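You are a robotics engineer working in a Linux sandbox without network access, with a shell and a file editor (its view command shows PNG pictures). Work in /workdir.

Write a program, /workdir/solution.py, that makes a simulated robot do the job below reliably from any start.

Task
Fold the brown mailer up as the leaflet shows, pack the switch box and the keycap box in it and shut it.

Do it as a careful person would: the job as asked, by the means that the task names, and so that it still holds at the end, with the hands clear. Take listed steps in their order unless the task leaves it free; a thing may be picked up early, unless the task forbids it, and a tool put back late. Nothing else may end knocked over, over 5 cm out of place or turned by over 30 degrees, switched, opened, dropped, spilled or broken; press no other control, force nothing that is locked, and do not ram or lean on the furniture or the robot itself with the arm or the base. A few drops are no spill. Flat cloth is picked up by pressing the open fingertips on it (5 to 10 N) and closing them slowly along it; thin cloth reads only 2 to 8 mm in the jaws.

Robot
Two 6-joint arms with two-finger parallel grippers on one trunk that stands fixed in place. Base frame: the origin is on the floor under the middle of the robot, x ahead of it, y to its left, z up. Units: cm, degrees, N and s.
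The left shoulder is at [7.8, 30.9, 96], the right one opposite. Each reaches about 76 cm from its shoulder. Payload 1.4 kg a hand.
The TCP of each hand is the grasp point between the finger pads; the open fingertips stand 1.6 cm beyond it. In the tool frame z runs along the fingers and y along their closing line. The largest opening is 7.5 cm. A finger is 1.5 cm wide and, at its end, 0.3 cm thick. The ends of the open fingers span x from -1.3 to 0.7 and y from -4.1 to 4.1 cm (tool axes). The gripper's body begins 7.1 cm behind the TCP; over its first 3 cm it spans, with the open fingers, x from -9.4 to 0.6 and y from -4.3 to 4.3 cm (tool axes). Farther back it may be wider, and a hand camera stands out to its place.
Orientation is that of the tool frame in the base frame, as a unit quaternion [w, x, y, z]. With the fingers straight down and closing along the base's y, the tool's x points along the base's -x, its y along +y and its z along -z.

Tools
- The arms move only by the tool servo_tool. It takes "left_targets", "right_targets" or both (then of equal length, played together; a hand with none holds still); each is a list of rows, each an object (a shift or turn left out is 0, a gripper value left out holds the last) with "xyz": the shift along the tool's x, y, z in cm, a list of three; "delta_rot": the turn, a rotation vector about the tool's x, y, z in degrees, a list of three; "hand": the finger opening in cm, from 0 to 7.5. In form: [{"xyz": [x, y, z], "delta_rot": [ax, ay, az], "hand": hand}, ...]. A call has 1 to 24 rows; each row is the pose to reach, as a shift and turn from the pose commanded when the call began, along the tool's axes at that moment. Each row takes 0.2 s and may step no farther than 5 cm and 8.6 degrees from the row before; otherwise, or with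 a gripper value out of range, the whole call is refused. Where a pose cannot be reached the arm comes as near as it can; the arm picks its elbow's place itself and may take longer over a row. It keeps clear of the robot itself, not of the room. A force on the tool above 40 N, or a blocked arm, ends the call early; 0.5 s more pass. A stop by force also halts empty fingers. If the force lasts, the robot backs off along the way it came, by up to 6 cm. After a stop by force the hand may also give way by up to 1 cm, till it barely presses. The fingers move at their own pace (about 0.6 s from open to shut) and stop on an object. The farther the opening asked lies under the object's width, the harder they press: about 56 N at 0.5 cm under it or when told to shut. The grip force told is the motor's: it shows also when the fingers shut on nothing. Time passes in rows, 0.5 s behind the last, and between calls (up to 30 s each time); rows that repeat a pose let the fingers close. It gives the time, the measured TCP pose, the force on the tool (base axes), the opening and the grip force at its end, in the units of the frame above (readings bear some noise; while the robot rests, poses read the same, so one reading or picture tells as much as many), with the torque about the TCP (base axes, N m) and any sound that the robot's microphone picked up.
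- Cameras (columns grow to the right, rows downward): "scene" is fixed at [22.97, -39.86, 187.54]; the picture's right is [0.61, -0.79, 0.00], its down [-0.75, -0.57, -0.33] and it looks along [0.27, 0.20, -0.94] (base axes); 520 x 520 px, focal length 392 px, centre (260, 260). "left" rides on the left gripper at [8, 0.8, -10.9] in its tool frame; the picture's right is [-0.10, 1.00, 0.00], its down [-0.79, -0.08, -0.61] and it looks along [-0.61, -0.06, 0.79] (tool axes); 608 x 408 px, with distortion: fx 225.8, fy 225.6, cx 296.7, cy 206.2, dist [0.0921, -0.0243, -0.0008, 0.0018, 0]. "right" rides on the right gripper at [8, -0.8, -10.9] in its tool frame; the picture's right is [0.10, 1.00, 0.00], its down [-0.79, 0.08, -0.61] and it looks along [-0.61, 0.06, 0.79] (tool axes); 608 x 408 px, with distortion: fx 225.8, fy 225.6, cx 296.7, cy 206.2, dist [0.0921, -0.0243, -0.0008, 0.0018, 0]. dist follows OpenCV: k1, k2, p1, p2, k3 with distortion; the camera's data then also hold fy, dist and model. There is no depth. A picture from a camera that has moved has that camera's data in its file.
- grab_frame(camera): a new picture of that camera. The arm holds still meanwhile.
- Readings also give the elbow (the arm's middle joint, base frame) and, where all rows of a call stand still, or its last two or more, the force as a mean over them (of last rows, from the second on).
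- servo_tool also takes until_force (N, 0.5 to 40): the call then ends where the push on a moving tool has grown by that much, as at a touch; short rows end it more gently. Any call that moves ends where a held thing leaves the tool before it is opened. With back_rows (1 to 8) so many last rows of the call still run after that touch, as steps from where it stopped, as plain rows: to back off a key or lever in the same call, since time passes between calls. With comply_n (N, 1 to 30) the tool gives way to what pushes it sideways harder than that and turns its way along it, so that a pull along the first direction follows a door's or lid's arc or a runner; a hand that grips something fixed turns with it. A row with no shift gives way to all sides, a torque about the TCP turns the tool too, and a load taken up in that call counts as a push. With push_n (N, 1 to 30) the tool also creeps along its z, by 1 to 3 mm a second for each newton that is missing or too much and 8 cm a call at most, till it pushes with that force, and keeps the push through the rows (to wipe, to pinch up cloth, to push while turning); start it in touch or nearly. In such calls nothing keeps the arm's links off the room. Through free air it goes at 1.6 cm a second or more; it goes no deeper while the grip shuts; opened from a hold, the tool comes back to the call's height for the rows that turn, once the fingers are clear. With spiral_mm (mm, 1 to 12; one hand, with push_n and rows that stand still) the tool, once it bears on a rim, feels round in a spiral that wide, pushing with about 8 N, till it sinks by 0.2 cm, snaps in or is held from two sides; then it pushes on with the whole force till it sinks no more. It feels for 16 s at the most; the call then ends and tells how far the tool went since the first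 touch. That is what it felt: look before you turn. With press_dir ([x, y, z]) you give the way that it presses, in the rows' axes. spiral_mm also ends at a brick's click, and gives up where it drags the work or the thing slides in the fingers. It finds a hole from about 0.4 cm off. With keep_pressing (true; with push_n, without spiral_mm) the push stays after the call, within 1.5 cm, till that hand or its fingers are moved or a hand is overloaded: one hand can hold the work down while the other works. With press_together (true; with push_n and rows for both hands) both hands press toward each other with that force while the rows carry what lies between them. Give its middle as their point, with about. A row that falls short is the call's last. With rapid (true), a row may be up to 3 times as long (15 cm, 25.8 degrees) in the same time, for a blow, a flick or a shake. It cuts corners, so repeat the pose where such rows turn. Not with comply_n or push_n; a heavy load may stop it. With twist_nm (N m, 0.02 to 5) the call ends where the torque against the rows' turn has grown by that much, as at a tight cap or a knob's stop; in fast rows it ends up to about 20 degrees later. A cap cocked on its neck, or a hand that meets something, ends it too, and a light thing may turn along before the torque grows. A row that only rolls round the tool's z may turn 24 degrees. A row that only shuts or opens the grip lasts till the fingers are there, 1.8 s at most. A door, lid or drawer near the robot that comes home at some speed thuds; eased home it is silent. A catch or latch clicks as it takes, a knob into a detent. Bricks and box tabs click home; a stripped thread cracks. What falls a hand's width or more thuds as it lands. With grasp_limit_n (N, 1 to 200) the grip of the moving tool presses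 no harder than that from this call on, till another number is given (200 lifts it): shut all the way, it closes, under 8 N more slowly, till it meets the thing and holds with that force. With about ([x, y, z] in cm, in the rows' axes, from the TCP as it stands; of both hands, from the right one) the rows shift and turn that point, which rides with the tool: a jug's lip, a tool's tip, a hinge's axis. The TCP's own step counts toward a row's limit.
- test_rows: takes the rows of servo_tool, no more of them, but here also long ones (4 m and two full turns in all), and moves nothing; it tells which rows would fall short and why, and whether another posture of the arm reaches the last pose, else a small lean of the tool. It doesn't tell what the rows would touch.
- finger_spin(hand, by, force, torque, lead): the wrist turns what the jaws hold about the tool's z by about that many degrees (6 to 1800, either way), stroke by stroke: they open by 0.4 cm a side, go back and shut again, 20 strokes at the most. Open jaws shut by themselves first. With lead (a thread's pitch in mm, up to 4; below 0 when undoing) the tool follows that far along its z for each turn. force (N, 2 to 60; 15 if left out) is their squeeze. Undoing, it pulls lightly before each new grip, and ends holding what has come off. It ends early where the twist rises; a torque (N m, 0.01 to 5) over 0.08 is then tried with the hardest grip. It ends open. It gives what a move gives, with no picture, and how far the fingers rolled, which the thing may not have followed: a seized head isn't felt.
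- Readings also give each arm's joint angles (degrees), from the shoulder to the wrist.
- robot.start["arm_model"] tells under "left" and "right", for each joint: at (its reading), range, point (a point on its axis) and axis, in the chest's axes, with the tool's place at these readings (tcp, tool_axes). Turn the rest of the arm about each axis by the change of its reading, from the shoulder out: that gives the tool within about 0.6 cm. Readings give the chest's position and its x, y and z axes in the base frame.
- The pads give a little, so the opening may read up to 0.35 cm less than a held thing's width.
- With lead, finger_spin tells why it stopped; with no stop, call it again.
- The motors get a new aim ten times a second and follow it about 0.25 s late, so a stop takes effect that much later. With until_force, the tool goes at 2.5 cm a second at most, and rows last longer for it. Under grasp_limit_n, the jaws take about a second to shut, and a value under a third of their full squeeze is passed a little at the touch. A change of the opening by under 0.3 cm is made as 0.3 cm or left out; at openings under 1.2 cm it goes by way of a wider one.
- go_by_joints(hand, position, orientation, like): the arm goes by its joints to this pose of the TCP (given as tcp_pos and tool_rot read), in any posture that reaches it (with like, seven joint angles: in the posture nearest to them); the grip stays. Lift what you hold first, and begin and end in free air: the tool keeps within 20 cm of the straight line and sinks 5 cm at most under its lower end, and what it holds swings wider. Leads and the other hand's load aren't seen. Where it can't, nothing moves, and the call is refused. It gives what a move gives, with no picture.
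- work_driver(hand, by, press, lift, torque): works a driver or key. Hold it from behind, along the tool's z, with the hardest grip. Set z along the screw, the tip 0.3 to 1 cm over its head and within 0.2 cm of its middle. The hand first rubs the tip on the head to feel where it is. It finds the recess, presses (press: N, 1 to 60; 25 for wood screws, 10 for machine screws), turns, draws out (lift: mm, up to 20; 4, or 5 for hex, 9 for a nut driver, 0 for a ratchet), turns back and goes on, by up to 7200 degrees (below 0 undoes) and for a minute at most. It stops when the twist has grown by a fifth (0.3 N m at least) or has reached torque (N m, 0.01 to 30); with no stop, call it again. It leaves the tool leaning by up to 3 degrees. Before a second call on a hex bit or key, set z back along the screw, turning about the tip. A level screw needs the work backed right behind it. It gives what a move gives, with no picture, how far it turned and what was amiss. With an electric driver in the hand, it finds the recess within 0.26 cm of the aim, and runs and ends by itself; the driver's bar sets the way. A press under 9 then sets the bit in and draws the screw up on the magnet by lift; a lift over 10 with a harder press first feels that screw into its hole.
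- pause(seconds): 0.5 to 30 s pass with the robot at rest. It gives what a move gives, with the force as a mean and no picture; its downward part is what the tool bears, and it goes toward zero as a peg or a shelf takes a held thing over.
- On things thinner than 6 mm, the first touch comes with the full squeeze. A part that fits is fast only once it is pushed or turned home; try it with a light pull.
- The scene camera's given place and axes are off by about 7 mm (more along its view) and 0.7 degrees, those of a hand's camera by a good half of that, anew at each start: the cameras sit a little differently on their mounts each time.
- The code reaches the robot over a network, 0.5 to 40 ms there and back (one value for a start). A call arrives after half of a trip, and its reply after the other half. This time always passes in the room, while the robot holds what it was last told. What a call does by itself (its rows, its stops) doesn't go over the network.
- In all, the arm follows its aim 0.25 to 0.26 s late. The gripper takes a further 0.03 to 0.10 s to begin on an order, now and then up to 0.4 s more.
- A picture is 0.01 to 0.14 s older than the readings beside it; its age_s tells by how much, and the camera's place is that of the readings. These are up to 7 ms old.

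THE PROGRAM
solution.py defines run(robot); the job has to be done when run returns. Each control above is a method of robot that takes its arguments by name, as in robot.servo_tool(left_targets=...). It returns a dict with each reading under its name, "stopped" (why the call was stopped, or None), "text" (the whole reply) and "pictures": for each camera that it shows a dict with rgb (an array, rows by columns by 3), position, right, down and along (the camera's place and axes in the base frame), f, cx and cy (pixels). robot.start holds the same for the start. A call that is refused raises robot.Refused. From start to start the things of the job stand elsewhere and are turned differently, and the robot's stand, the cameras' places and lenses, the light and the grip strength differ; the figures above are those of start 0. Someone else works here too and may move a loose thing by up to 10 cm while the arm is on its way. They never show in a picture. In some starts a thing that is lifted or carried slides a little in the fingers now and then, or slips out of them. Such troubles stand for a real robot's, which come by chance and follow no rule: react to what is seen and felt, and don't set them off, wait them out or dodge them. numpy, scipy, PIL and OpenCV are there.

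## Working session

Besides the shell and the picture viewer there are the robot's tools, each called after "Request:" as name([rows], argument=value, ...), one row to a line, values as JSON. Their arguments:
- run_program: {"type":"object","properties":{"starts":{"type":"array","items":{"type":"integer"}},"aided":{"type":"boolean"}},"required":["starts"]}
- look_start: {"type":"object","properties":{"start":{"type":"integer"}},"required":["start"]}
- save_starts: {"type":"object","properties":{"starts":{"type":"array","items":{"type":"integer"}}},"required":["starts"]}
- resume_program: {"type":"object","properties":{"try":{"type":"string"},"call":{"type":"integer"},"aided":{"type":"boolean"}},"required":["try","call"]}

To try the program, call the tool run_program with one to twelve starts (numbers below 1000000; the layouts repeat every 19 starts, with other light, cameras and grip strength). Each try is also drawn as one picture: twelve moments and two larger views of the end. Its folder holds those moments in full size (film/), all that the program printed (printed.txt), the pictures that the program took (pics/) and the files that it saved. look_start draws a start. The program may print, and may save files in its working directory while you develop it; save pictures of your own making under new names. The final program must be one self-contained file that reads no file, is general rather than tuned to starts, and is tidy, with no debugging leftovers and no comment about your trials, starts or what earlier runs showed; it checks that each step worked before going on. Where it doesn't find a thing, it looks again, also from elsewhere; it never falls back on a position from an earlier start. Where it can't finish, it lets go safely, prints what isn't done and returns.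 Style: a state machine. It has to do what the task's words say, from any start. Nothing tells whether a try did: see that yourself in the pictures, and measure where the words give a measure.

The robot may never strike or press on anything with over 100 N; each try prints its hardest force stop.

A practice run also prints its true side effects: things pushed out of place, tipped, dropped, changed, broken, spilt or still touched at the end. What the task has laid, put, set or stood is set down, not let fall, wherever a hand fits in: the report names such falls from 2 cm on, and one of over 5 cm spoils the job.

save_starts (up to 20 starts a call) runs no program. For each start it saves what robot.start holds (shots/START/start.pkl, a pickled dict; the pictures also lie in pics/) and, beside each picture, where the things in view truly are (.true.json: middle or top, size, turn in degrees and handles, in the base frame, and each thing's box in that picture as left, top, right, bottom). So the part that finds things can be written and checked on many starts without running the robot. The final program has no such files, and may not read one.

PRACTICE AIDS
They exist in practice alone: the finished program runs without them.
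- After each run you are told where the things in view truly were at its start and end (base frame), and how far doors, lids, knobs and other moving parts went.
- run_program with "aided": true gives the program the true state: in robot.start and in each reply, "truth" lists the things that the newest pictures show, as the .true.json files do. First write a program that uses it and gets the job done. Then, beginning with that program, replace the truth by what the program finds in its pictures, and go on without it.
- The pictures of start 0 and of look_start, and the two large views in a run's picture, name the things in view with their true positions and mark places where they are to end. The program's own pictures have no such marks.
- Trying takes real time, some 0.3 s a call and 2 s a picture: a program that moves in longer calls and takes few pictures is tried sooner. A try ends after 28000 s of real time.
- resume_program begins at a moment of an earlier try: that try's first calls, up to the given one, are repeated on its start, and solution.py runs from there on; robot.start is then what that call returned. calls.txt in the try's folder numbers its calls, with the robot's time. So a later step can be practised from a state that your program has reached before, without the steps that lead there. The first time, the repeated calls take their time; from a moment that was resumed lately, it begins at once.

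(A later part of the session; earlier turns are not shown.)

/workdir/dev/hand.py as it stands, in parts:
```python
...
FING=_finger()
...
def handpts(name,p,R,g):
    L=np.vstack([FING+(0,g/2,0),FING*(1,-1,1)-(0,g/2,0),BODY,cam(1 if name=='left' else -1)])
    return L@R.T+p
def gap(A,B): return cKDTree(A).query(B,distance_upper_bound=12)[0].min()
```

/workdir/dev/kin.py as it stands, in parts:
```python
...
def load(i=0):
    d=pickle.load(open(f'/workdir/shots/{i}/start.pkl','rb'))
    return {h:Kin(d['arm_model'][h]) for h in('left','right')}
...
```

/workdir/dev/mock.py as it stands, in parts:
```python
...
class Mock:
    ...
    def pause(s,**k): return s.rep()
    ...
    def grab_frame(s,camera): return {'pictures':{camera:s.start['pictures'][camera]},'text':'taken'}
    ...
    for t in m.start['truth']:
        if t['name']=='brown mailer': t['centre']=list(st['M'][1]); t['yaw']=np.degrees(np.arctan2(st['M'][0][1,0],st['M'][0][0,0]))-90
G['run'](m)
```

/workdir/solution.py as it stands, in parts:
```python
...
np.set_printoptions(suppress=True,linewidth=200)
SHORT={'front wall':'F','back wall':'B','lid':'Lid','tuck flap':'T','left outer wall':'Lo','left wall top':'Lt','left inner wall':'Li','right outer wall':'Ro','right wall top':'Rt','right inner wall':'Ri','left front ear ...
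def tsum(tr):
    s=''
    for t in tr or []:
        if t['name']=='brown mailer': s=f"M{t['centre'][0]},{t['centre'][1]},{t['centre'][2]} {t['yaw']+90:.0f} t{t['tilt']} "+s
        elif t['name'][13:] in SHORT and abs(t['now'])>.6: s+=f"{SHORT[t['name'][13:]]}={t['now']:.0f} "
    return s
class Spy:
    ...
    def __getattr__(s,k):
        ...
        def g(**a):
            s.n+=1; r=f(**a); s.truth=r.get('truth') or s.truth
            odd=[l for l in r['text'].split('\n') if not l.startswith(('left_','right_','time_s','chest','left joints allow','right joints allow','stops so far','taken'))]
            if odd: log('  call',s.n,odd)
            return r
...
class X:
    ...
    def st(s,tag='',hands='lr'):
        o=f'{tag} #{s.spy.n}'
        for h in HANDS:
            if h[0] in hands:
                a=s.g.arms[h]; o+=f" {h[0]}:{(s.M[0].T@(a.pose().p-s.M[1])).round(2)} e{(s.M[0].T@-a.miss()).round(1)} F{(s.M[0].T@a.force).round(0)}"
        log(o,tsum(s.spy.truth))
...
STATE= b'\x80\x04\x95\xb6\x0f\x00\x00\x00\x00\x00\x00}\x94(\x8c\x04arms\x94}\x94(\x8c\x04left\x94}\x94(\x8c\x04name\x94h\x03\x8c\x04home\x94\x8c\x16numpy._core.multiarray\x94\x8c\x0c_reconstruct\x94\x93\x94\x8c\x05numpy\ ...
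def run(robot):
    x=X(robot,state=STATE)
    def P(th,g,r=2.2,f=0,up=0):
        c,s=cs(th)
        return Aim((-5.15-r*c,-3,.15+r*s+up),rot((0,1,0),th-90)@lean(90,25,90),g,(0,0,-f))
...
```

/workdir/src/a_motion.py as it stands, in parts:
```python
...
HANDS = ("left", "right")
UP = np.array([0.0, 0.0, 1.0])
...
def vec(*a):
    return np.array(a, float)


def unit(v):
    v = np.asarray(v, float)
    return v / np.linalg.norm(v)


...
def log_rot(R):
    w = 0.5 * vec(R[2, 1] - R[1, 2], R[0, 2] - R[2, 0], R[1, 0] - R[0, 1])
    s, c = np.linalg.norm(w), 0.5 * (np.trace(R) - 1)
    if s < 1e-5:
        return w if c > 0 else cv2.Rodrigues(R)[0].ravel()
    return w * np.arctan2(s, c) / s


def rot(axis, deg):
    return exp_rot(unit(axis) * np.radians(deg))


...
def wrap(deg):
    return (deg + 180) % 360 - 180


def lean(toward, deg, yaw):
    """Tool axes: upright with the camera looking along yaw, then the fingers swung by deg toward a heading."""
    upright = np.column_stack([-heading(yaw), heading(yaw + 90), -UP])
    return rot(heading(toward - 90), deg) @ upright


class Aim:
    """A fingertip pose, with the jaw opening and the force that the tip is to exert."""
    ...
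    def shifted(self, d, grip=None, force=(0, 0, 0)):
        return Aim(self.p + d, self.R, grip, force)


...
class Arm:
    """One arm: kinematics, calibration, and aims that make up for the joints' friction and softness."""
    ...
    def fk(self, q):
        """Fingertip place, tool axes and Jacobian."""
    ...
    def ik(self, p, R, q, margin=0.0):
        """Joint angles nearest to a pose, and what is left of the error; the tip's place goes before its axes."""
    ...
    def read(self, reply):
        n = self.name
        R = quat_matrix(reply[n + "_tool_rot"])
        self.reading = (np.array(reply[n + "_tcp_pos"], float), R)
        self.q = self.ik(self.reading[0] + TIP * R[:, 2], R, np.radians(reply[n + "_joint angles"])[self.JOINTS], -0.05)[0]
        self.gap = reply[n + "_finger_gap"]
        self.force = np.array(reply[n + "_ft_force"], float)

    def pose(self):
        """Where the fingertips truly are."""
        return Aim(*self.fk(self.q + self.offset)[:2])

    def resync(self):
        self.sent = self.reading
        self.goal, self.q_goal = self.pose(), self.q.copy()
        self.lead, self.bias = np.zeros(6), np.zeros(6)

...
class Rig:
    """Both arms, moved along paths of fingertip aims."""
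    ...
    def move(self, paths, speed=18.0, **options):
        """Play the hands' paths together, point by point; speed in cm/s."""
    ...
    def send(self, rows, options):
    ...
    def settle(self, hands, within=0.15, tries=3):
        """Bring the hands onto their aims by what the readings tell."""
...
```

View /workdir/tmp/a.png

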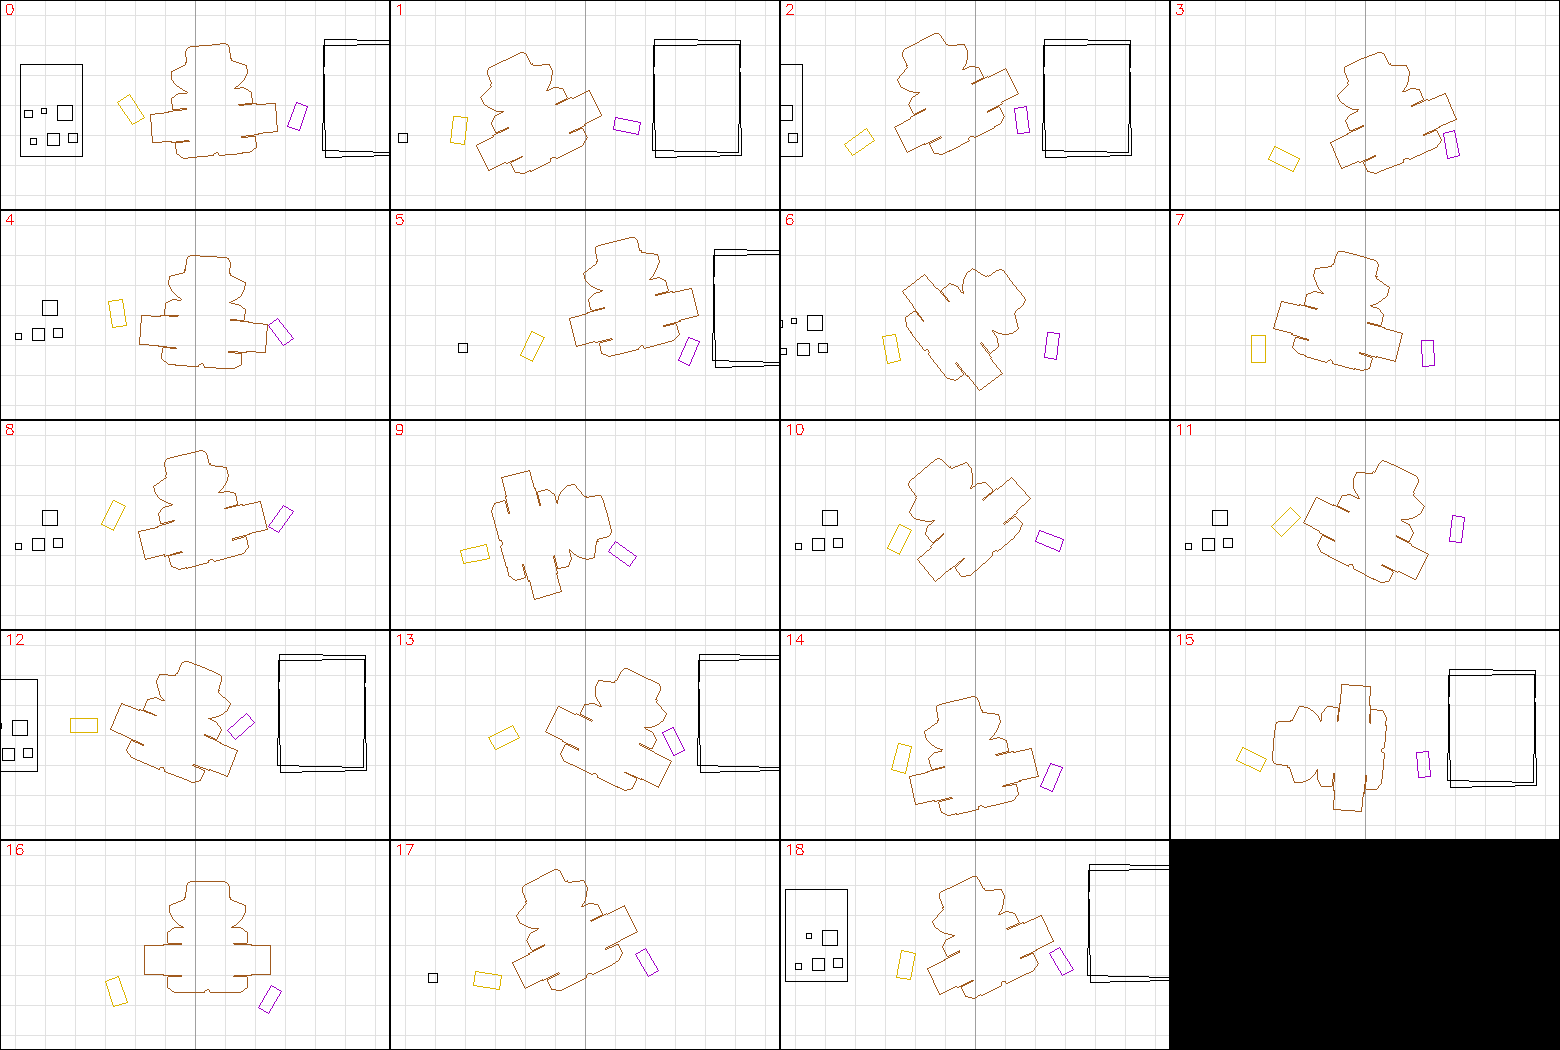

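```bash
cd /workdir && cat > src/b_model.py <<'E'


# ---------------------------------------------------------------- the mailer

TABLE = 74.0         # height of the table top
BOARD = 0.3          # thickness of the card
MID = BOARD / 2


def whole(half):
    return half + [(u, -v) for u, v in half[::-1] if v]


def cut_blank():
    """The flat blank's panels as name: (parent, point on the crease, direction away from it, outline).

    u runs from the floor's middle toward the lid and v to the left; a name's last sign tells the side.
    """
    panels = {
        "floor": (None, (0, 0), (1, 0), whole([(-5.15, 8.85), (5.15, 8.85)])),
        "front": ("floor", (-5.15, 0), (-1, 0), whole([(-9.9, 0), (-10.2, 0.7), (-10.9, 1), (-10.9, 8.5), (-5.15, 8.5)])),
        "back": ("floor", (5.15, 0), (1, 0), whole([(5.15, 8.5), (11, 8.5)])),
        "lid": ("back", (11, 0), (1, 0), whole([(11, 7.75), (20.93, 7.75)])),
        "flap": ("lid", (20.93, 0), (1, 0), whole([(20.93, 7.3), (24.5, 7.2), (25.6, 6.7), (26.05, 5.7)])),
    }
    ear = [(5.5, 8.5), (5.5, 13), (5.8, 13.3), (9.2, 13.3), (10.75, 11), (10.75, 8.5)]
    wing = [(11.2, 7.75), (11.9, 9.6), (13.5, 11.3), (15.8, 12.65), (18.3, 12.65), (20.2, 7.75)]
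    for s, tag in ((1, "+"), (-1, "-")):
        for name, parent, crease, outline in (
                ("front ear", "front", 8.5, [(-u, v) for u, v in ear]),
                ("back ear", "back", 8.5, ear),
                ("wing", "lid", 7.75, wing),
                ("outer", "floor", 8.85, [(-5.15, 8.85), (-5.15, 14.62), (5.15, 14.62), (5.15, 8.85)]),
                ("top", "outer" + tag, 14.62, [(-4.8, 14.62), (-4.8, 15.32), (4.8, 15.32), (4.8, 14.62)]),
                ("inner", "top" + tag, 15.32, [(-4.75, 15.32), (-4.75, 20.95), (4.75, 20.95), (4.75, 15.32)])):
            panels[name + tag] = (parent, (0, s * crease), (0, s), [(u, s * v) for u, v in outline])
    return panels


PANELS = cut_blank()
CREASES = [name for name in PANELS if name != "floor"]


class Mailer:
    """Where the mailer's floor lies, and how far each crease is folded."""

    def __init__(self, x, y, yaw):
        self.x, self.y, self.yaw = x, y, yaw
        self.fold = dict.fromkeys(CREASES, 0.0)

    def frames(self, **fold):
        """For each panel the turn and shift that take it from the flat blank to its place, in the floor's axes."""
        frames = {"floor": (np.eye(3), np.zeros(3))}
        for name in CREASES:
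            parent, pivot, away, _ = PANELS[name]
            R, t = frames[parent]
            r, pivot = rot((away[1], -away[0], 0), fold.get(name, self.fold[name])), vec(*pivot, MID)
            frames[name] = (R @ r, t + R @ (pivot - r @ pivot))
        return frames

    def place(self):
        return rot(UP, self.yaw), vec(self.x, self.y, TABLE)
E
cat > dev/xp2.py <<'E'

import pickle
LOG=open('log.txt','w')
def log(*a): print(*a,file=LOG,flush=True)
np.set_printoptions(suppress=True,linewidth=200)
TN={'front wall':'front','back wall':'back','lid':'lid','tuck flap':'flap'}
for _s,_t in (('left','+'),('right','-')):
    TN.update({f'{_s} outer wall':'outer'+_t,f'{_s} wall top':'top'+_t,f'{_s} inner wall':'inner'+_t,f'{_s} front ear':'front ear'+_t,f'{_s} back ear':'back ear'+_t,f'{_s} lid wing':'wing'+_t})
AB={'front':'F','back':'B','lid':'L','flap':'T'}
for _t in '+-': AB.update({'outer'+_t:'o'+_t,'top'+_t:'t'+_t,'inner'+_t:'i'+_t,'front ear'+_t:'fe'+_t,'back ear'+_t:'be'+_t,'wing'+_t:'w'+_t})
class Spy:
    def __init__(s,r,n=0):
        s.r=r; s.n=n; s.start=r.start; s.Refused=r.Refused; s.T={}; s.note(r.start); s.shown={}
    def note(s,r):
        for t in r.get('truth') or []: s.T[t['name']]=t
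    def folds(s): return {TN[n[13:]]:t['now'] for n,t in s.T.items() if n[13:] in TN}
    def tsum(s,full=False):
        t=s.T.get('brown mailer')
        if not t: return ''
        o=f"M{t['centre'][0]},{t['centre'][1]},{t['centre'][2]-74:.1f} {wrap(t['yaw']+90):.0f}"+(f" t{t['tilt']}" if t['tilt'] else '')
        for k,v in sorted(s.folds().items()):
            if abs(v-s.shown.get(k,0))>1.6 or full and abs(v)>1.6: o+=f" {AB[k]}={v:.0f}"; s.shown[k]=v
        return o
    def __getattr__(s,k):
        f=getattr(s.r,k)
        def g(**a):
            s.n+=1; r=f(**a); s.note(r)
            odd=[l[:150] for l in r['text'].split('\n') if not l.startswith(('left_','right_','time_s','chest','left joints allow','right joints allow','stops so far','taken')) and l]
            if odd: log('  call',s.n,odd)
            return r
        return g
def mkarm(d):
    a=Arm.__new__(Arm); a.__dict__.update(d); a.goal=Aim(**d['goal']); return a
MIR=np.diag([1.,-1,1])
class X:
    """experiment helper in the mailer's frame, mirrored by side"""
    def __init__(s,robot,dq=None,state=None):
        global JOB; JOB=s
        s.spy=Spy(robot); s.side=1; s.box=Mailer(0,0,0); s.mock=hasattr(robot,'K')
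        if state:
            st=pickle.loads(state); s.g=Rig.__new__(Rig); s.g.robot=s.spy; s.g.arms={h:mkarm(d) for h,d in st['arms'].items()}; s.g.reply=robot.start; s.spy.n=st['n']
            if 'M' in st: s.box=Mailer(*st['M'][1][:2],np.degrees(np.arctan2(st['M'][0][1,0],st['M'][0][0,0])))
            else: s.box.__dict__.update(st['box']); s.side=st['side']; s.spy.T={**st['T'],**s.spy.T}
        else:
            s.g=Rig(s.spy)
            for h in HANDS: s.g.arms[h].offset=np.radians(dq[h]); s.g.arms[h].resync()
            s.frame(True)
    def save(s,tag):
        pickle.dump({'arms':{h:dict(vars(a),goal=vars(a.goal)) for h,a in s.g.arms.items()},'n':s.spy.n,'box':vars(s.box),'side':s.side,'T':s.spy.T},open(tag+'.st','wb')); log('SAVED',tag,'call',s.spy.n,s.spy.tsum(True))
    def frame(s,force=False):
        if s.mock and not force: return
        t=s.spy.T['brown mailer']; s.box.x,s.box.y=t['centre'][:2]; s.box.yaw=wrap(t['yaw']+90)
        if not s.mock: s.box.fold.update(s.spy.folds())
    def nm(s,n): return n if n in CREASES else n+('+' if s.side>0 else '-')
    def fold(s,n): return s.box.fold[s.nm(n)]
    def ex(s,**k):
        for n,v in k.items(): s.box.fold[s.nm(n.replace('_',' '))]=v
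    @property
    def hw(s): return HANDS[s.side<0]
    @property
    def hh(s): return HANDS[s.side>0]
    def W(s,a):
        R,t=s.box.place(); m=np.eye(3)
        if s.side<0: R=R@MIR; m=MIR
        return Aim(R@a.p+t,R@a.R@m,a.grip,R@a.force)
    def L(s,a):
        R,t=s.box.place(); m=np.eye(3)
        if s.side<0: R=R@MIR; m=MIR
        return Aim(R.T@(a.p-t),R.T@a.R@m,a.grip,R.T@a.force)
    def at(s,who): return s.L(s.g.arms[s.hw if who=='w' else s.hh].goal)
    def mv(s,w=None,h=None,speed=18,settle='',**k):
        P={n:[s.W(a) for a in (p if isinstance(p,list) else [p])] for n,p in ((s.hw,w),(s.hh,h)) if p is not None}
        try: s.g.move(P,speed,**k)
        except Blocked: pass
        for n in P:
            a=s.g.arms[n]; p,R,_=a.fk(a.q_goal+a.offset); e=np.degrees(np.linalg.norm(log_rot(R.T@a.goal.R)))
            if e>3: log('UNREACH',s.spy.n,n,round(e),np.degrees(a.q_goal).round())
        if settle: s.g.settle([n for c,n in (('w',s.hw),('h',s.hh)) if c in settle])
    def park(s,who):
        n=s.hw if who=='w' else s.hh; sg=1 if n=='left' else -1
        try: s.g.move({n:Aim((33,sg*36,96),lean(0,10,0),None)})
        except Blocked: pass
    def st(s,tag='',hands='wh'):
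        o=f'{tag} #{s.spy.n}'
        for c,n in (('w',s.hw),('h',s.hh)):
            if c in hands:
                a=s.g.arms[n]; p=s.L(a.pose()).p; f=s.L(Aim(p,np.eye(3),None,a.force)).force
                o+=f" {c}:{p.round(1).tolist()} e{(p-s.L(a.goal).p).round(1).tolist()} F{f.round().astype(int).tolist()}".replace(', ',',')
        log(o,'' if s.mock else s.spy.tsum())
    def snap(s,*cams):
        for c in cams: s.spy.grab_frame(camera={'w':s.hw,'h':s.hh,'s':'scene'}[c])
DQ18={'left':[0.26,-0.05,0.83,-0.55,2.01,1.95],'right':[-0.17,1.52,-1.62,2.05,1.13,3.12]}
def cs(t): return np.cos(np.radians(t)),np.sin(np.radians(t))
U,V=vec(1,0,0),vec(0,1,0)
def axes(z,y):
    z=unit(z); y=unit(y-np.dot(y,z)*z); return np.column_stack([np.cross(y,z),y,z])
def fing(p,R,g,side=0,f=(0,0,0)): return Aim(vec(*p)-side*g/2*R[:,1],R,g,f)
def turned(a,R,c): return Aim(R@(a.p-c)+c,R@a.R,a.grip,a.force)
def P(th,g,v=-4,r=2.2,f=0,pitch=25):
    c,s=cs(th); return Aim((-5.15-r*c,v,.15+r*s),rot(V,th-90)@lean(90,pitch,90),g,(0,0,-f))
def back_off(a,d,g=None): return Aim(a.p-d*a.R[:,2],a.R,g)
E
cat > dev/mock2.py <<'E'
import sys,pickle,os,numpy as np
sys.path.insert(0,'/workdir/dev')
src=open('/workdir/dev/mock.py').read().split("os.makedirs")[0]; exec(src)
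os.makedirs('/workdir/tmp/mock',exist_ok=True); os.chdir('/workdir/tmp/mock')
G={'__name__':'sol'}; exec(compile(open('/workdir/solution.py').read(),'solution.py','exec'),G)
from hand import *
import cv2
PT={}
for n,(_,_,_,o) in G['PANELS'].items():
    o=np.array(o,'f4'); g=np.stack(np.meshgrid(*[np.linspace(a,b,int((b-a)/.5)+2) for a,b in zip(o.min(0),o.max(0))]),-1).reshape(-1,2)
    g=g[[cv2.pointPolygonTest(o,(float(a),float(b)),True)>-.05 for a,b in g]]; PT[n]=np.c_[g,np.full(len(g),.15)]
now={}; worst={}; cmd=G['Arm'].command; send=G['Rig'].send; grip={}
NF=2*len(FING); H=-np.r_[FING[:,2],FING[:,2]]
def low(k,v): worst[k]=min(worst.get(k,99),v)
def command(a,aim):
    r=cmd(a,aim)
    if aim.grip is not None: grip[a.name]=aim.grip
    p,R,_=a.fk(a.q_goal+a.offset); now[a.name]=P=handpts(a.name,p,R,grip.get(a.name,a.gap))
    if len(now)==2: low('hands',gap(now['left'][::2],now['right'][::2])-.7)
    low(a.name[0]+':table',P[NF:,2].min()-74.7)
    e=np.degrees(np.linalg.norm(G['log_rot'](R.T@aim.R)))
    if e>4: low(a.name[0]+':ik',-e)
    J=G['JOB']; Rb,tb=J.box.place(); Q=(P-tb)@Rb; tf=cKDTree(Q[:NF][H>3.1]); tbody=cKDTree(Q[NF:])
    for n,(r_,t_) in J.box.frames().items():
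        X=PT[n]@r_.T+t_
        low(a.name[0]+'B:'+G['AB'].get(n,n),tbody.query(X,distance_upper_bound=3)[0].min()); low(a.name[0]+'f:'+G['AB'].get(n,n),tf.query(X,distance_upper_bound=3)[0].min()+.3)
    return r
def send2(g,rows,o):
    send(g,rows,o)
    w={k:round(float(v),1) for k,v in worst.items() if v<.9}
    if w: G['log']('CLOSE',g.robot.n,w)
    worst.clear()
G['Arm'].command=command; G['Rig'].send=send2
m=Mock(int(sys.argv[1]))
if 'STATE' in G:
    st=pickle.loads(G['STATE']); m.start['truth']=[]
    for h,d in st['arms'].items():
        m.q[h]=m.K[h].ik(*d['sent'],np.degrees(d['q']))[0]; m.g[h]=d['gap']
G['run'](m)
E
cat > dev/mk <<'E'
#!/bin/bash
# mk exp [statefile]
cd /workdir; cat src/a_motion.py src/b_model.py dev/xp2.py > solution.py
if [ -n "$2" ]; then python3 -c "print('STATE=',open('$2','rb').read())" >> solution.py; fi
cat dev/$1.py >> solution.py;  python3 dev/mock2.py 18 && sed -E 's/ [wh]:\[.*//' tmp/mock/log.txt | tr -d "'" | tr '\n' '|' | cut -c1-3000; echo
E
cat > dev/f1.py <<'E'
def run(robot):
    x=X(robot,state=STATE); x.ex(front=85)
    for t in (100,120,135,148): x.ex(front=t); x.mv(h=P(t,0,-3,f=3),speed=4)
    x.st('d','h'); x.spy.pause(seconds=12); x.st('held','h')
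    x.ex(front=90); x.mv(h=[P(t,0,-3,f=1) for t in (120,90)],speed=4)
    x.mv(h=[P(88,3,-3)]*3+[P(88,3,-3).shifted(8*UP)]); x.st('free',''); x.frame(); x.park('h')
    x.side=-1
    th=x.fold('front')
    x.mv(h=P(th,3).shifted(8*UP,3)); x.mv(h=P(th,3),settle='h',speed=8); x.mv(h=[P(th,0)]*3); x.st('pinched','h'); x.save('a')
    tilt=lambda a,ph:turned(a,rot(U,ph),vec(0,-21,0))
    x.mv(h=tilt(P(th,0),10),speed=5); x.st('tilted','h')
    def Wg(b,g=4,out=0,f=0):
        n=rot(V,-b)@UP; ln=np.interp(b,[0,20,90],[60,60,45]); d=rot(V,-max(b-90,0))@vec(0,-cs(ln)[1],-cs(ln)[0])
        R=axes(d,n); edge=vec(5.15,12.65+out,.15)+rot(V,-b)@vec(11.9,0,-.15)
        a=fing(edge+2*d,R,g,-1,(0,0,-f)); return a
    x.mv(w=Wg(12,out=4).shifted(6*UP,4)); x.mv(w=Wg(12,out=4),settle='w'); x.snap('w'); x.mv(w=Wg(12),speed=4); x.st('under'); x.snap('w')
    x.mv(h=P(th,0),w=Wg(8),speed=4); x.st('lowered')
    x.mv(h=[P(th,3)]*3+[P(th,3).shifted(8*UP)]); x.st('let go'); x.frame()
    RH=lean(0,5,0); H=vec(0,1,.45)
    x.mv(h=[Aim(H+10*UP,RH,6),Aim(H+2.5*UP,RH,6)],settle='h'); x.mv(h=[Aim(H,RH),Aim(H,RH,None,(0,0,-12))],speed=2); x.st('holding'); x.save('b')
    for b in (15,25,40,55,70,85,100):
        x.ex(back=b); x.mv(w=Wg(b),speed=5); x.st(f'b{b}','w')
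    x.snap('w','s')
E
dev/mk f1 runs/024_start18/u.st
```

```text
CLOSE 65 {rf:F: 0.4}|CLOSE 66 {rf:F: 0.4}|CLOSE 67 {rf:F: 0.4}|CLOSE 68 {r:table: 0.4, rf:F: 0.3}|d #68|held #69|CLOSE 70 {rf:F: 0.4}|free #71 |CLOSE 79 {lf:F: 0.4}|pinched #79|SAVED a call 79 |CLOSE 80 {lf:F: 0.4, l:ik: -5.2}|UNREACH 80 left 5 [  22.   52.   70.   71.   58. -115.]|tilted #80|CLOSE 81 {r:ik: -9.3}|UNREACH 81 right 9 [   9.   26.  160.  -67.   62. -116.]|CLOSE 82 {r:table: 0.8, r:ik: -9.3}|UNREACH 82 right 9 [   9.   47.  156.  -85.   62. -116.]|CLOSE 83 {r:table: 0.8, r:ik: -9.3}|CLOSE 84 {r:table: 0.8, r:ik: -9.3}|CLOSE 85 {r:table: 0.8, r:ik: -9.3}|CLOSE 87 {r:table: 0.8, r:ik: -8.8}|UNREACH 87 right 7 [  13.   46.  148.  -75.   64. -116.]|under #87|CLOSE 89 {r:table: 0.5, r:ik: -6.2, lf:F: 0.4}|UNREACH 89 right 3 [  12.   46.  147.  -72.   62. -116.]|lowered #89|let go #90|holding #95|SAVED b call 95 |CLOSE 96 {r:table: 0.8, r:ik: -9.8}|UNREACH 96 right 10 [  14.   45.  149.  -77.   66. -116.]|b15 #96|CLOSE 97 {r:ik: -19.4}|UNREACH 97 right 19 [  17.   43.  153.  -80.   71. -116.]|b25 #97|CLOSE 98 {r:ik: -34.0}|UNREACH 98 right 34 [  25.   32.  156.  -71.   83. -116.]|b40 #98|CLOSE 99 {r:ik: -45.9}|UNREACH 99 right 46 [  37.   18.  152.  -42.  102. -116.]|b55 #99|CLOSE 100 {r:ik: -53.4}|UNREACH 100 right 53 [  48.   16.  142.  -14.  119. -116.]|b70 #100|CLOSE 101 {r:ik: -57.4}|UNREACH 101 right 57 [  57.   20.  133.    5.  130. -116.]|b85 #101|CLOSE 102 {r:ik: -56.7}|UNREACH 102 right 55 [  65.   30.  124.   21.  143. -116.]|b100 #102|
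```

```bash
cd /workdir && python3 -c "
import pickle,numpy as np
np.set_printoptions(suppress=True,linewidth=200,precision=2)
for i in (18,6,0):
    s=pickle.load(open(f'shots/{i}/start.pkl','rb'))
    print(s['chest position'],s['chest axes'])
    for h in ('left','right')[:1 if i!=18 else 2]:
        m=s['arm_model'][h]
        if i==18:
            for k in m: print(h,k,np.array(m[k]).round(2).tolist())
        else: print(np.array(m['point'])[:2].round(2).tolist())
"; cat dev/kin.py
```

```text
[-0.0, 0.01, 96.0] [[1.0, 0.0004, 0.0], [-0.0004, 1.0, 0.0], [0.0, 0.0, 1.0]]
left at [-28.7, 6.45, 0.0, 104.68, 68.81, 90.66, -28.47]
left range [[-148.0, 173.0], [-88.0, 118.0], [0.0, 0.0], [2.0, 175.0], [-88.0, 88.0], [2.0, 178.0], [-118.0, 118.0]]
left point [[6.0, 30.0, -4.09], [7.76, 30.96, 0.0], [7.76, 30.96, 0.0], [10.36, 32.38, 26.23], [32.3, 44.4, 23.0], [35.77, 46.3, 15.6], [32.29, 44.44, 12.07]]
left axis [[0.0, 0.0, -1.0], [-0.48, 0.88, 0.0], [0.0, 0.0, 0.0], [-0.48, 0.88, 0.0], [-0.48, 0.88, 0.0], [0.88, 0.48, 0.0], [0.0, -0.01, 1.0]]
import numpy as np, pickle
from scipy.spatial.transform import Rotation as Rot
class Kin:
    def __init__(s,m,chest=(0,0,96.)):
        k=[0,1,3,4,5,6]
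        s.at=np.array(m['at'])[k]; s.rng=np.array(m['range'])[k]
        s.pt=np.array(m['point'])[k]+chest; s.ax=np.array(m['axis'])[k]; s.ax/=np.linalg.norm(s.ax,axis=1)[:,None]
        s.p=np.array(m['tcp'])+chest; s.R=Rot.from_matrix(np.array(m['tool_axes']).T).as_matrix()
    def fk(s,q):
        R=np.eye(3); t=np.zeros(3); P=[];A=[]
        for i in range(6):
            P.append(R@s.pt[i]+t); A.append(R@s.ax[i])
            r=Rot.from_rotvec(s.ax[i]*np.radians(q[i]-s.at[i])).as_matrix()
            t=t+R@(s.pt[i]-r@s.pt[i]); R=R@r
        return R@s.p+t,R@s.R,np.array(P),np.array(A)
    def ik(s,p,R,q0=None,lim=True):
        q=np.array(s.at if q0 is None else q0,float)
        for it in range(60):
            pp,RR,P,A=s.fk(q)
            e=np.r_[p-pp,20*Rot.from_matrix(R@RR.T).as_rotvec()]
            if np.abs(e).max()<1e-3: break
            J=np.vstack([np.cross(A,pp-P).T,20*A.T])
            d=np.degrees(np.linalg.solve(J.T@J+0.5*np.eye(6),J.T@e))
            d*=min(1,25/np.abs(d).max()); q+=d
            if lim: q=np.clip(q,s.rng[:,0],s.rng[:,1])
        return q,np.linalg.norm(e)
def load(i=0):
    d=pickle.load(open(f'/workdir/shots/{i}/start.pkl','rb'))
    return {h:Kin(d['arm_model'][h]) for h in('left','right')}
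def tool(z,x):
    z=np.array(z,float); z/=np.linalg.norm(z); x=np.array(x,float); x=x-z*(x@z); x/=np.linalg.norm(x)
    return np.column_stack([x,np.cross(z,x),z])Traceback (most recent call last):
  File "<string>", line 10, in <module>
    for k in m: print(h,k,np.array(m[k]).round(2).tolist())
                          ~~~~~~~~~~~~~~~~~~~~^^^
numpy._core._exceptions._UFuncOutputCastingError: Cannot cast ufunc 'multiply' output from dtype('float64') to dtype('bool') with casting rule 'same_kind'
```

```bash
cd /workdir && cat > dev/plan.py <<'E'
"""offline search of hand orientations (left hand; mirror for right)"""
import sys,pickle,numpy as np,cv2
sys.path.insert(0,'/workdir/dev')
exec(open('/workdir/src/a_motion.py').read()); exec(open('/workdir/src/b_model.py').read())
from hand import *
np.set_printoptions(suppress=True,linewidth=200,precision=2)
ST=pickle.load(open('/workdir/shots/18/start.pkl','rb')); A=Arm('left',ST)
_q=np.degrees(A.home); _P=A.points; _h=np.array([A.axes[1][1],-A.axes[1][0],0.])
_W=_P[4]+A.axes[4]*np.dot(_P[5]-_P[4],A.axes[4]); WL=A.R0.T@(_W-A.p0)
_pl=lambda p:np.array([np.dot(p-_P[0],_h),p[2]])
S0,E0,K0,W0=map(_pl,(_P[1],_P[2],_P[3],_W)); L1,L2,L3=[np.linalg.norm(v) for v in (E0-S0,K0-E0,W0-K0)]
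_a=lambda v:np.degrees(np.arctan2(v[...,0],v[...,1]))
def aik(p,R):
    """vectorised joint angles (deg) and the least margin to the limits"""
    W=p+R@WL; d=W[...,:2]-_P[0][:2]; r=np.linalg.norm(d,axis=-1); h=np.concatenate([d/r[...,None],0*r[...,None]],-1); n=np.cross(UP,h); z=R[...,2]
    q1=-np.degrees(np.arctan2(d[...,1],d[...,0]))
    zn=(z*n).sum(-1); zp=np.stack([(z*h).sum(-1),z[...,2]],-1); zp/=np.linalg.norm(zp,axis=-1)[...,None]+1e-9
    K=np.stack([r,W[...,2]],-1)-L3*zp; D=np.linalg.norm(K-S0,axis=-1)
    c=(D*D-L1*L1-L2*L2)/(2*L1*L2); e=np.degrees(np.arccos(np.clip(c,-1,1))); a1=_a(K-S0)-np.degrees(np.arctan2(L2*np.sin(np.radians(e)),L1+L2*np.cos(np.radians(e))))
    q2=_q[1]+a1-_a(E0-S0); q4=_q[2]+e-(_a(K0-E0)-_a(E0-S0)); q5=_q[3]+wrap(_a(zp)-a1-e-(_a(W0-K0)-_a(K0-E0)))
    q6=90+np.degrees(np.arcsin(zn))
    ax=np.cross(n,z); ax/=np.linalg.norm(ax,axis=-1)[...,None]
    q7=np.degrees(np.arctan2(-(R[...,1]*ax).sum(-1),(R[...,0]*ax).sum(-1)))
    q=np.stack([q1,q2,q4,q5,q6,q7],-1); lim=np.degrees(A.limits).copy(); lim[2]=(22,160)
    m=np.minimum(q-lim[:,0],lim[:,1]-q).min(-1); return q,np.where(c>1,-50,m)
PT={}
for n,(_,_,_,o) in PANELS.items():
    o=np.array(o,'f4'); g=np.stack(np.meshgrid(*[np.linspace(a,b,int((b-a)/.5)+2) for a,b in zip(o.min(0),o.max(0))]),-1).reshape(-1,2)
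    g=g[[cv2.pointPolygonTest(o,(float(a),float(b)),True)>-.05 for a,b in g]]; PT[n]=np.c_[g,np.full(len(g),.15)]
U,V=vec(1,0,0),vec(0,1,0)
def cs(t): return np.cos(np.radians(t)),np.sin(np.radians(t))
if __name__=='__main__':
    rs=np.random.RandomState(0); print(WL,L1,L2,L3)
    for k in range(5):
        q=A.home+rs.uniform(-.5,.5,6); p,R,_=A.fk(q); print(np.degrees(q),aik(p,R)[0]-np.degrees(q))
E
python3 dev/plan.py
```

```text
[ -4.4    0.   -18.03] 26.396766641449 25.224529240368696 7.404347439680545
[-25.9   18.78 110.57  71.38  86.29 -20.11] [-0.   -0.    0.   -0.01  0.   40.22]
[-32.28  28.9  131.25  62.13 107.37 -26.81] [-0.   -0.    0.   -0.01 -0.   53.62]
[-24.8   30.83  80.1   45.15  63.17  -9.41] [-0.   -0.    0.01 -0.01  0.   18.82]
[-12.76  27.65 132.1   85.95  88.45 -12.4 ] [-0.   -0.    0.   -0.01 -0.   24.79]
[-50.57  14.47  84.25  94.29  91.91 -33.36] [-0.   -0.    0.   -0.01  0.   66.71]
```

```bash
cd /workdir && sed -i 's/np.arctan2(-(R\[...,1\]\*ax)/np.arctan2((R[...,1]*ax)/' dev/plan.py && cat >> dev/plan.py <<'E'
from scipy.ndimage import distance_transform_edt
import functools
LO=vec(-14,-11,-28); RES=.2; SH=(140,110,165)
def _field(P):
    G=np.ones(SH,bool); i=np.round((P-LO)/RES).astype(int); G[tuple(i.T)]=False
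    return np.minimum(distance_transform_edt(G)*RES,4).astype('f4')
BP=np.vstack([BODY,cam(1)]); FB=_field(BP)
def _dense():
    P=[]
    for h in np.arange(0,8.01,.15):
        xl,t=np.interp(h,H,XL),np.interp(h,H,TH)
        P+=[(x,y,-h) for x in np.linspace(xl,.6,int((.6-xl)/.15)+2) for y in np.linspace(0,t,int(t/.15)+2)]
    return np.array(P)
FD=_dense()
@functools.lru_cache(None)
def FF(g): return _field(np.vstack([FD+(0,g/2,0),FD*(1,-1,1)-(0,g/2,0)]))
GRID=np.array([(t,d,y) for d in range(0,71,10) for t in (range(-180,180,15) if d else [0]) for y in range(-180,180,15)],float)
RS=np.array([lean(*g) for g in GRID])
def cloud(fold,skip=()):
    m=Mailer(0,0,0); m.fold.update(fold)
    return np.vstack([PT[n]@r.T+t for n,(r,t) in m.frames().items() if n not in skip])
def look(F,Q):
    i=np.clip(((Q-LO)/RES+.5).astype('i4'),0,np.array(SH)-1); return F[i[...,0],i[...,1],i[...,2]].min(-1)
def clear(p,fold,Rs,g=0,skip=(),extra=None):
    """finger clearance, body clearance, body height over table"""
    X=cloud(fold,skip); X=X[X[:,2]>.3]
    if extra is not None: X=np.vstack([X,extra])
    p=np.broadcast_to(p,(len(Rs),3)); out=[]
    for k in range(0,len(Rs),200):
        r=Rs[k:k+200]; Q=np.matmul((X[None]-p[k:k+200,None]).astype('f4'),r.astype('f4'))
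        out.append(np.c_[look(FF(g),Q)-.15,look(FB,Q)-.15,(r[:,2]@BP[::3].T).min(1)+p[k:k+200,2]])
    return np.vstack(out)
def reach(p,Rs,yaw,xs=(38,44),ys=(-3,3)):
    B=rot(UP,yaw); return np.min([aik(np.broadcast_to(p,(len(Rs),3))@B.T+(x,y,74),B@Rs)[1] for x in xs for y in ys],0)
def search(way,yaws=(-40,-20,0,20,40),top=3,ok=None,fmin=.4,g=0,skip=()):
    keep=np.ones(len(RS),bool) if ok is None else np.array([ok(*q,R) for q,R in zip(GRID,RS)])
    M={y:np.min([reach(p,RS,y) for p,_ in way],0) for y in yaws}
    idx=np.where(keep&(np.max(list(M.values()),0)>3))[0]
    if not len(idx): print('none'); return
    C=np.min([clear(p,f,RS[idx],g,skip) for p,f in way],0)
    for y in yaws:
        s=np.min([C[:,0]/fmin,C[:,1]/1.5,C[:,2]/2.5,M[y][idx]/10],0); s=np.minimum(s,1.3)+.02*np.minimum(C[:,1],3)-.001*GRID[idx,1]
        print(f' yaw{y:4}',*[f"| {s[k]:.1f} {GRID[idx[k]].astype(int).tolist()} f{C[k,0]:.1f} b{C[k,1]:.1f} t{C[k,2]:.0f} j{M[y][idx[k]]:.0f}" for k in np.argsort(-s)[:top]])
E
cat > tmp/s1.py <<'E'
exec(open('/workdir/dev/plan.py').read().replace("__name__=='__main__'","0"))
base={'front':85,'back':85}
def ear(e,th,z=1.5,r=3.4,d=1.2):
    c,s=cs(th); n='back ear+' if e>0 else 'front ear+'
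    return vec(e*(5.3-r*s+d*c),8.5+r*c+d*s,z),{**base,n:th,**({'back ear+':90} if e<0 else {})}
for e in (1,-1):
    for ths in ((0,45,90,120,150),(0,45,90),(90,120,150)):
        print('ear',e,ths); search([ear(e,t) for t in ths],top=2)
E
time python3 tmp/s1.py
```

```text
ear 1 (0, 45, 90, 120, 150)
 yaw -40 | -0.4 [-30, 20, 105] f-0.2 b0.6 t6 j20 | -0.4 [-15, 10, -90] f-0.2 b-0.2 t9 j4
 yaw -20 | 0.0 [-90, 30, 105] f0.0 b0.0 t3 j5 | -0.4 [0, 0, -120] f-0.2 b-0.2 t10 j3
 yaw   0 | -0.0 [-90, 40, 90] f0.0 b0.0 t1 j4 | -0.0 [-105, 40, 90] f0.0 b0.0 t1 j9
 yaw  20 | -0.0 [-75, 60, 15] f0.0 b0.0 t2 j9 | -0.1 [-90, 40, 45] f0.0 b-0.2 t1 j22
 yaw  40 | -0.2 [-90, 50, 30] f0.0 b-0.2 t0 j-1 | -0.3 [-90, 40, 45] f0.0 b-0.2 t1 j-2
ear 1 (0, 45, 90)
 yaw -40 | -0.4 [-45, 30, 105] f-0.2 b1.3 t3 j16 | -0.4 [-45, 30, 90] f-0.2 b1.3 t4 j-2
 yaw -20 | 0.1 [-90, 30, 105] f0.0 b0.7 t3 j5 | 0.1 [-90, 40, 120] f0.0 b0.7 t1 j5
 yaw   0 | 0.6 [-90, 50, 15] f0.2 b1.2 t2 j38 | 0.6 [-90, 60, 0] f0.4 b2.0 t2 j28
 yaw  20 | 0.6 [-90, 50, 15] f0.2 b1.2 t2 j23 | 0.6 [-90, 60, 0] f0.4 b2.0 t2 j21
 yaw  40 | 0.6 [-105, 60, -15] f0.5 b1.1 t2 j9 | 0.4 [-135, 40, 45] f0.4 b0.6 t1 j11
ear 1 (90, 120, 150)
 yaw -40 | 0.9 [-15, 20, 90] f0.3 b1.5 t7 j37 | 0.8 [-30, 50, 15] f0.5 b1.2 t3 j44
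 yaw -20 | 0.9 [-15, 20, 90] f0.3 b1.5 t7 j16 | 0.8 [-30, 50, 15] f0.5 b1.2 t3 j25
 yaw   0 | 0.8 [-30, 50, 15] f0.5 b1.2 t3 j10 | 0.7 [-30, 50, 0] f0.5 b1.4 t2 j10
 yaw  20 | 0.7 [-75, 30, -150] f0.5 b1.0 t6 j13 | 0.6 [0, 40, 0] f0.2 b1.4 t4 j26
 yaw  40 | 0.7 [-30, 50, 0] f0.5 b1.4 t2 j7 | 0.7 [-75, 30, -150] f0.5 b1.0 t6 j11
ear -1 (0, 45, 90, 120, 150)
 yaw -40 | 0.8 [-75, 30, 105] f0.3 b2.5 t4 j23 | 0.8 [-75, 30, 90] f0.3 b2.5 t3 j20
 yaw -20 | 0.8 [-75, 30, 105] f0.3 b2.5 t4 j8 | 0.8 [-75, 30, 90] f0.3 b2.5 t3 j23
 yaw   0 | 0.6 [-75, 50, -75] f0.2 b2.7 t1 j6 | 0.5 [-75, 30, 75] f0.2 b2.5 t3 j12
 yaw  20 | 0.1 [-90, 40, -90] f0.0 b2.9 t4 j2 | -0.1 [-90, 40, 60] f0.0 b2.9 t1 j-1
 yaw  40 | -0.0 [-75, 40, -75] f0.0 b2.5 t4 j-0 | -0.1 [-90, 40, -90] f0.0 b2.9 t4 j-1
ear -1 (0, 45, 90)
 yaw -40 | 1.2 [-60, 30, 120] f0.5 b3.7 t4 j20 | 1.2 [-30, 40, 75] f0.5 b3.7 t3 j38
 yaw -20 | 1.2 [-60, 30, 105] f0.5 b3.8 t3 j11 | 1.2 [-45, 30, 90] f0.5 b3.8 t4 j21
 yaw   0 | 1.0 [-45, 20, 75] f0.4 b3.8 t6 j10 | 0.9 [-30, 20, 75] f0.4 b3.5 t7 j8
 yaw  20 | 0.5 [-75, 20, -165] f0.2 b1.1 t7 j5 | 0.3 [-15, 40, 0] f0.1 b2.5 t4 j5
 yaw  40 | 1.2 [-30, 30, 165] f0.5 b2.7 t3 j13 | 1.2 [-45, 30, -180] f0.5 b3.3 t4 j13
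ear -1 (90, 120, 150)
 yaw -40 | 1.2 [-90, 20, 105] f0.5 b2.9 t5 j16 | 1.1 [-90, 20, 120] f0.4 b2.9 t5 j14
 yaw -20 | 1.2 [-90, 30, 90] f0.5 b2.9 t4 j26 | 1.2 [-105, 30, 105] f0.5 b2.0 t3 j13
 yaw   0 | 1.1 [-90, 30, 60] f0.5 b2.1 t3 j30 | 1.1 [-105, 30, 75] f0.5 b1.7 t4 j18
 yaw  20 | 0.9 [-90, 40, -90] f0.3 b2.9 t4 j14 | 0.8 [-105, 40, -105] f0.3 b1.6 t4 j21
 yaw  40 | 0.8 [-105, 40, -105] f0.3 b1.6 t4 j8 | 0.8 [-105, 40, -90] f0.5 b1.2 t4 j10
real	0m12.293s
user	0m12.250s
sys	0m0.201s
```

```bash
cd /workdir && cat >> dev/plan.py <<'E'
def axes(z,y):
    z=unit(z); y=unit(y-np.dot(y,z)*z); return np.column_stack([np.cross(y,z),y,z])
def fing(p,R,g,side=0,f=(0,0,0)): return Aim(vec(*p)-side*g/2*R[:,1],R,g,f)
MIR=np.diag([1.,-1,1])
def rate(tag,way,yaws=(-45,-30,-15,0,15,30,45),mirror=False,skip=(),cl=True):
    """way: list of (Aim, fold); mirror: it is the right hand"""
    P=np.array([a.p for a,_ in way]); R=np.array([a.R for a,_ in way])
    if mirror: P,R=P@MIR,MIR@R@MIR
    o=[]
    for y in yaws:
        m=reach(P,R,-y if mirror else y); o.append(f'{y}:{m.min():.0f}@{m.argmin()}')
    print(tag,' '.join(o))
    if cl:
        C=np.vstack([clear(a.p,f,a.R[None],round(a.grip or 0,1),skip) for a,f in way]); print('    f',C[:,0].round(1),'b',C[:,1].round(1),'t',C[:,2].round(0))
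E
cat > tmp/s2.py <<'E'
exec(open('/workdir/dev/plan.py').read().replace("__name__=='__main__'","0"))
for l0,l1 in ((60,45),(55,55),(60,65)):
    def Wg(b,g=4):
        n=rot(V,-b)@UP; ln=np.interp(b,[0,20,90],[l0,l0,l1]); d=rot(V,-max(b-90,0))@vec(0,-cs(ln)[1],-cs(ln)[0])
        R=axes(d,-n); edge=vec(5.15,12.65,.15)+rot(V,-b)@vec(11.9,0,-.15)
        return fing(edge+2*d,R,g if b<100 else 0,1),{'front':85,'back':b}
    rate(f'wing{l0},{l1}',[Wg(b) for b in (12,30,60,90,110,140)],skip=('wing+',))
def P(th,g,v=-4,r=2.2,pitch=25,yaw=90):
    c,s=cs(th); return Aim((-5.15-r*c,v,.15+r*s),rot(V,th-90)@lean(90,pitch,yaw),g),{'front':th}
for pitch in (0,25):
  for yaw in (90,-90):
    rate(f'hold p{pitch} y{yaw}',[P(t,0,pitch=pitch,yaw=yaw) for t in (80,90)],mirror=True,cl=False)
for pitch in (25,35,45):
    rate(f'over p{pitch}',[P(t,0,pitch=pitch) for t in (45,90,120,145)],yaws=(-60,-45,-30,-15,0),mirror=True,skip=('front',))
E
python3 tmp/s2.py
```

```text
wing60,45 -45:-50@0 -30:-50@0 -15:-50@0 0:-50@0 15:-17@5 30:-11@5 45:2@4
    f [2.5 2.6 3.1 3.  3.  2.1] b [3.8 3.8 3.8 3.8 3.8 3.8] t [ 3.  6.  9. 12. 11.  7.]
wing55,55 -45:-60@5 -30:-50@0 -15:-50@0 0:-50@0 15:-21@5 30:-16@5 45:-8@4
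    f [2.1 2.5 2.9 2.9 2.9 2.2] b [3.8 3.8 3.8 3.8 3.8 3.8] t [ 4.  7.  9. 10.  9.  6.]
wing60,65 -45:-52@5 -30:-62@5 -15:-50@0 0:-50@0 15:-160@5 30:-138@5 45:-16@4
    f [2.5 2.8 2.9 2.7 2.7 2.2] b [3.8 3.8 3.8 3.8 3.8 3.8] t [3. 6. 7. 7. 7. 5.]
hold p0 y90 -45:22@0 -30:28@1 -15:31@1 0:34@1 15:36@1 30:35@1 45:17@0
hold p0 y-90 -45:-61@0 -30:-58@0 -15:-38@0 0:-18@0 15:2@0 30:21@0 45:35@1
hold p25 y90 -45:36@1 -30:30@0 -15:26@0 0:26@0 15:30@0 30:23@0 45:3@0
hold p25 y-90 -45:-60@1 -30:-52@0 -15:-31@0 0:-9@0 15:13@0 30:33@1 45:20@1
over p25 -60:25@0 -45:29@3 -30:22@3 -15:-50@3 0:-50@3
    f [1.9 1.9 1.9 1.9] b [3.5 3.5 3.5 3.5] t [4. 9. 6. 2.]
over p35 -60:21@2 -45:24@1 -30:18@0 -15:4@3 0:-50@3
    f [1.1 1.1 1.1 1.1] b [2.7 2.7 2.7 2.7] t [3. 6. 5. 1.]
over p45 -60:12@2 -45:14@1 -30:9@0 -15:-2@0 0:-50@3
    f [0. 0. 0. 0.] b [1.7 1.7 1.7 1.7] t [1. 4. 3. 1.]
```

```bash
cd /workdir && cat > tmp/s2.py <<'E'
exec(open('/workdir/dev/plan.py').read().replace("__name__=='__main__'","0"))
Y=(15,30,40,50,60)
for l0,l1,roll in ((55,45,0),(45,45,0),(55,45,1),(45,30,1),(55,55,1)):
    def Wg(b,g=4):
        n=rot(V,-b*roll)@UP; ln=np.interp(b,[0,20,90],[l0,l0,l1]); d=vec(0,-cs(ln)[1],-cs(ln)[0])
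        R=axes(d,-n); edge=vec(5.15,12.65,.15)+rot(V,-b)@vec(11.9,0,-.15)
        return fing(edge+2*d,R,g,1),{'front':85,'back':b}
    rate(f'wing{l0},{l1},{roll}',[Wg(b) for b in (12,30,60,90,110)],Y,skip=('wing+',))
for pitch in (0,15,30):
  for r in (18.5,):
    def Fl(b):
        return Aim(vec(5.15,0,.15)+rot(V,-b)@vec(r,0,0),rot(V,90-b)@lean(-90,pitch,-90),0),{'front':85,'back':b}
    rate(f'flap{pitch}',[Fl(b) for b in (55,70,90,110,125,140)],Y,skip=('flap',))
E
python3 tmp/s2.py
```

```text
wing55,45,0 15:34@4 30:16@4 40:6@4 50:-0@4 60:-4@2
    f [1.9 1.5 0.6 0.2 0.2] b [3.8 3.8 3.8 3.8 3.8] t [ 4.  7. 12. 14. 14.]
wing45,45,0 15:30@0 30:16@4 40:6@4 50:-0@4 60:-3@4
    f [1.1 0.9 0.3 0.2 0.2] b [3.8 3.8 3.8 3.8 3.8] t [ 5.  8. 13. 14. 14.]
wing55,45,1 15:18@4 30:6@4 40:2@4 50:2@4 60:-4@1
    f [2.1 2.4 3.  3.  3. ] b [3.8 3.8 3.8 3.8 3.8] t [ 4.  7. 10. 12. 11.]
wing45,30,1 15:28@4 30:20@4 40:18@4 50:16@1 60:4@0
    f [1.3 1.8 2.5 0.7 1.6] b [3.8 3.8 3.7 1.7 2.1] t [ 5.  9. 13. 15. 15.]
wing55,55,1 15:12@4 30:-2@4 40:-7@4 50:-7@4 60:-7@2
    f [2.1 2.5 2.9 2.9 2.8] b [3.8 3.8 3.8 3.8 3.8] t [ 4.  7.  9. 10.  9.]
flap0 15:-50@0 30:-50@0 40:-50@0 50:-50@0 60:-50@0
    f [2.6 2.6 2.6 2.6 2.6 2.6] b [3.8 3.8 3.8 3.8 3.8 3.8] t [19. 23. 27. 23. 19. 14.]
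flap15 15:-50@0 30:-50@0 40:-50@0 50:-50@0 60:-50@0
    f [2.4 2.4 2.4 2.4 2.4 2.4] b [3.8 3.8 3.8 3.8 3.8 3.8] t [19. 23. 26. 23. 19. 14.]
flap30 15:-50@0 30:-50@0 40:-50@0 50:18@0 60:-50@5
    f [2.3 2.3 2.3 2.3 2.3 2.3] b [3.8 3.8 3.8 3.8 3.8 3.8] t [18. 22. 24. 22. 18. 13.]
```

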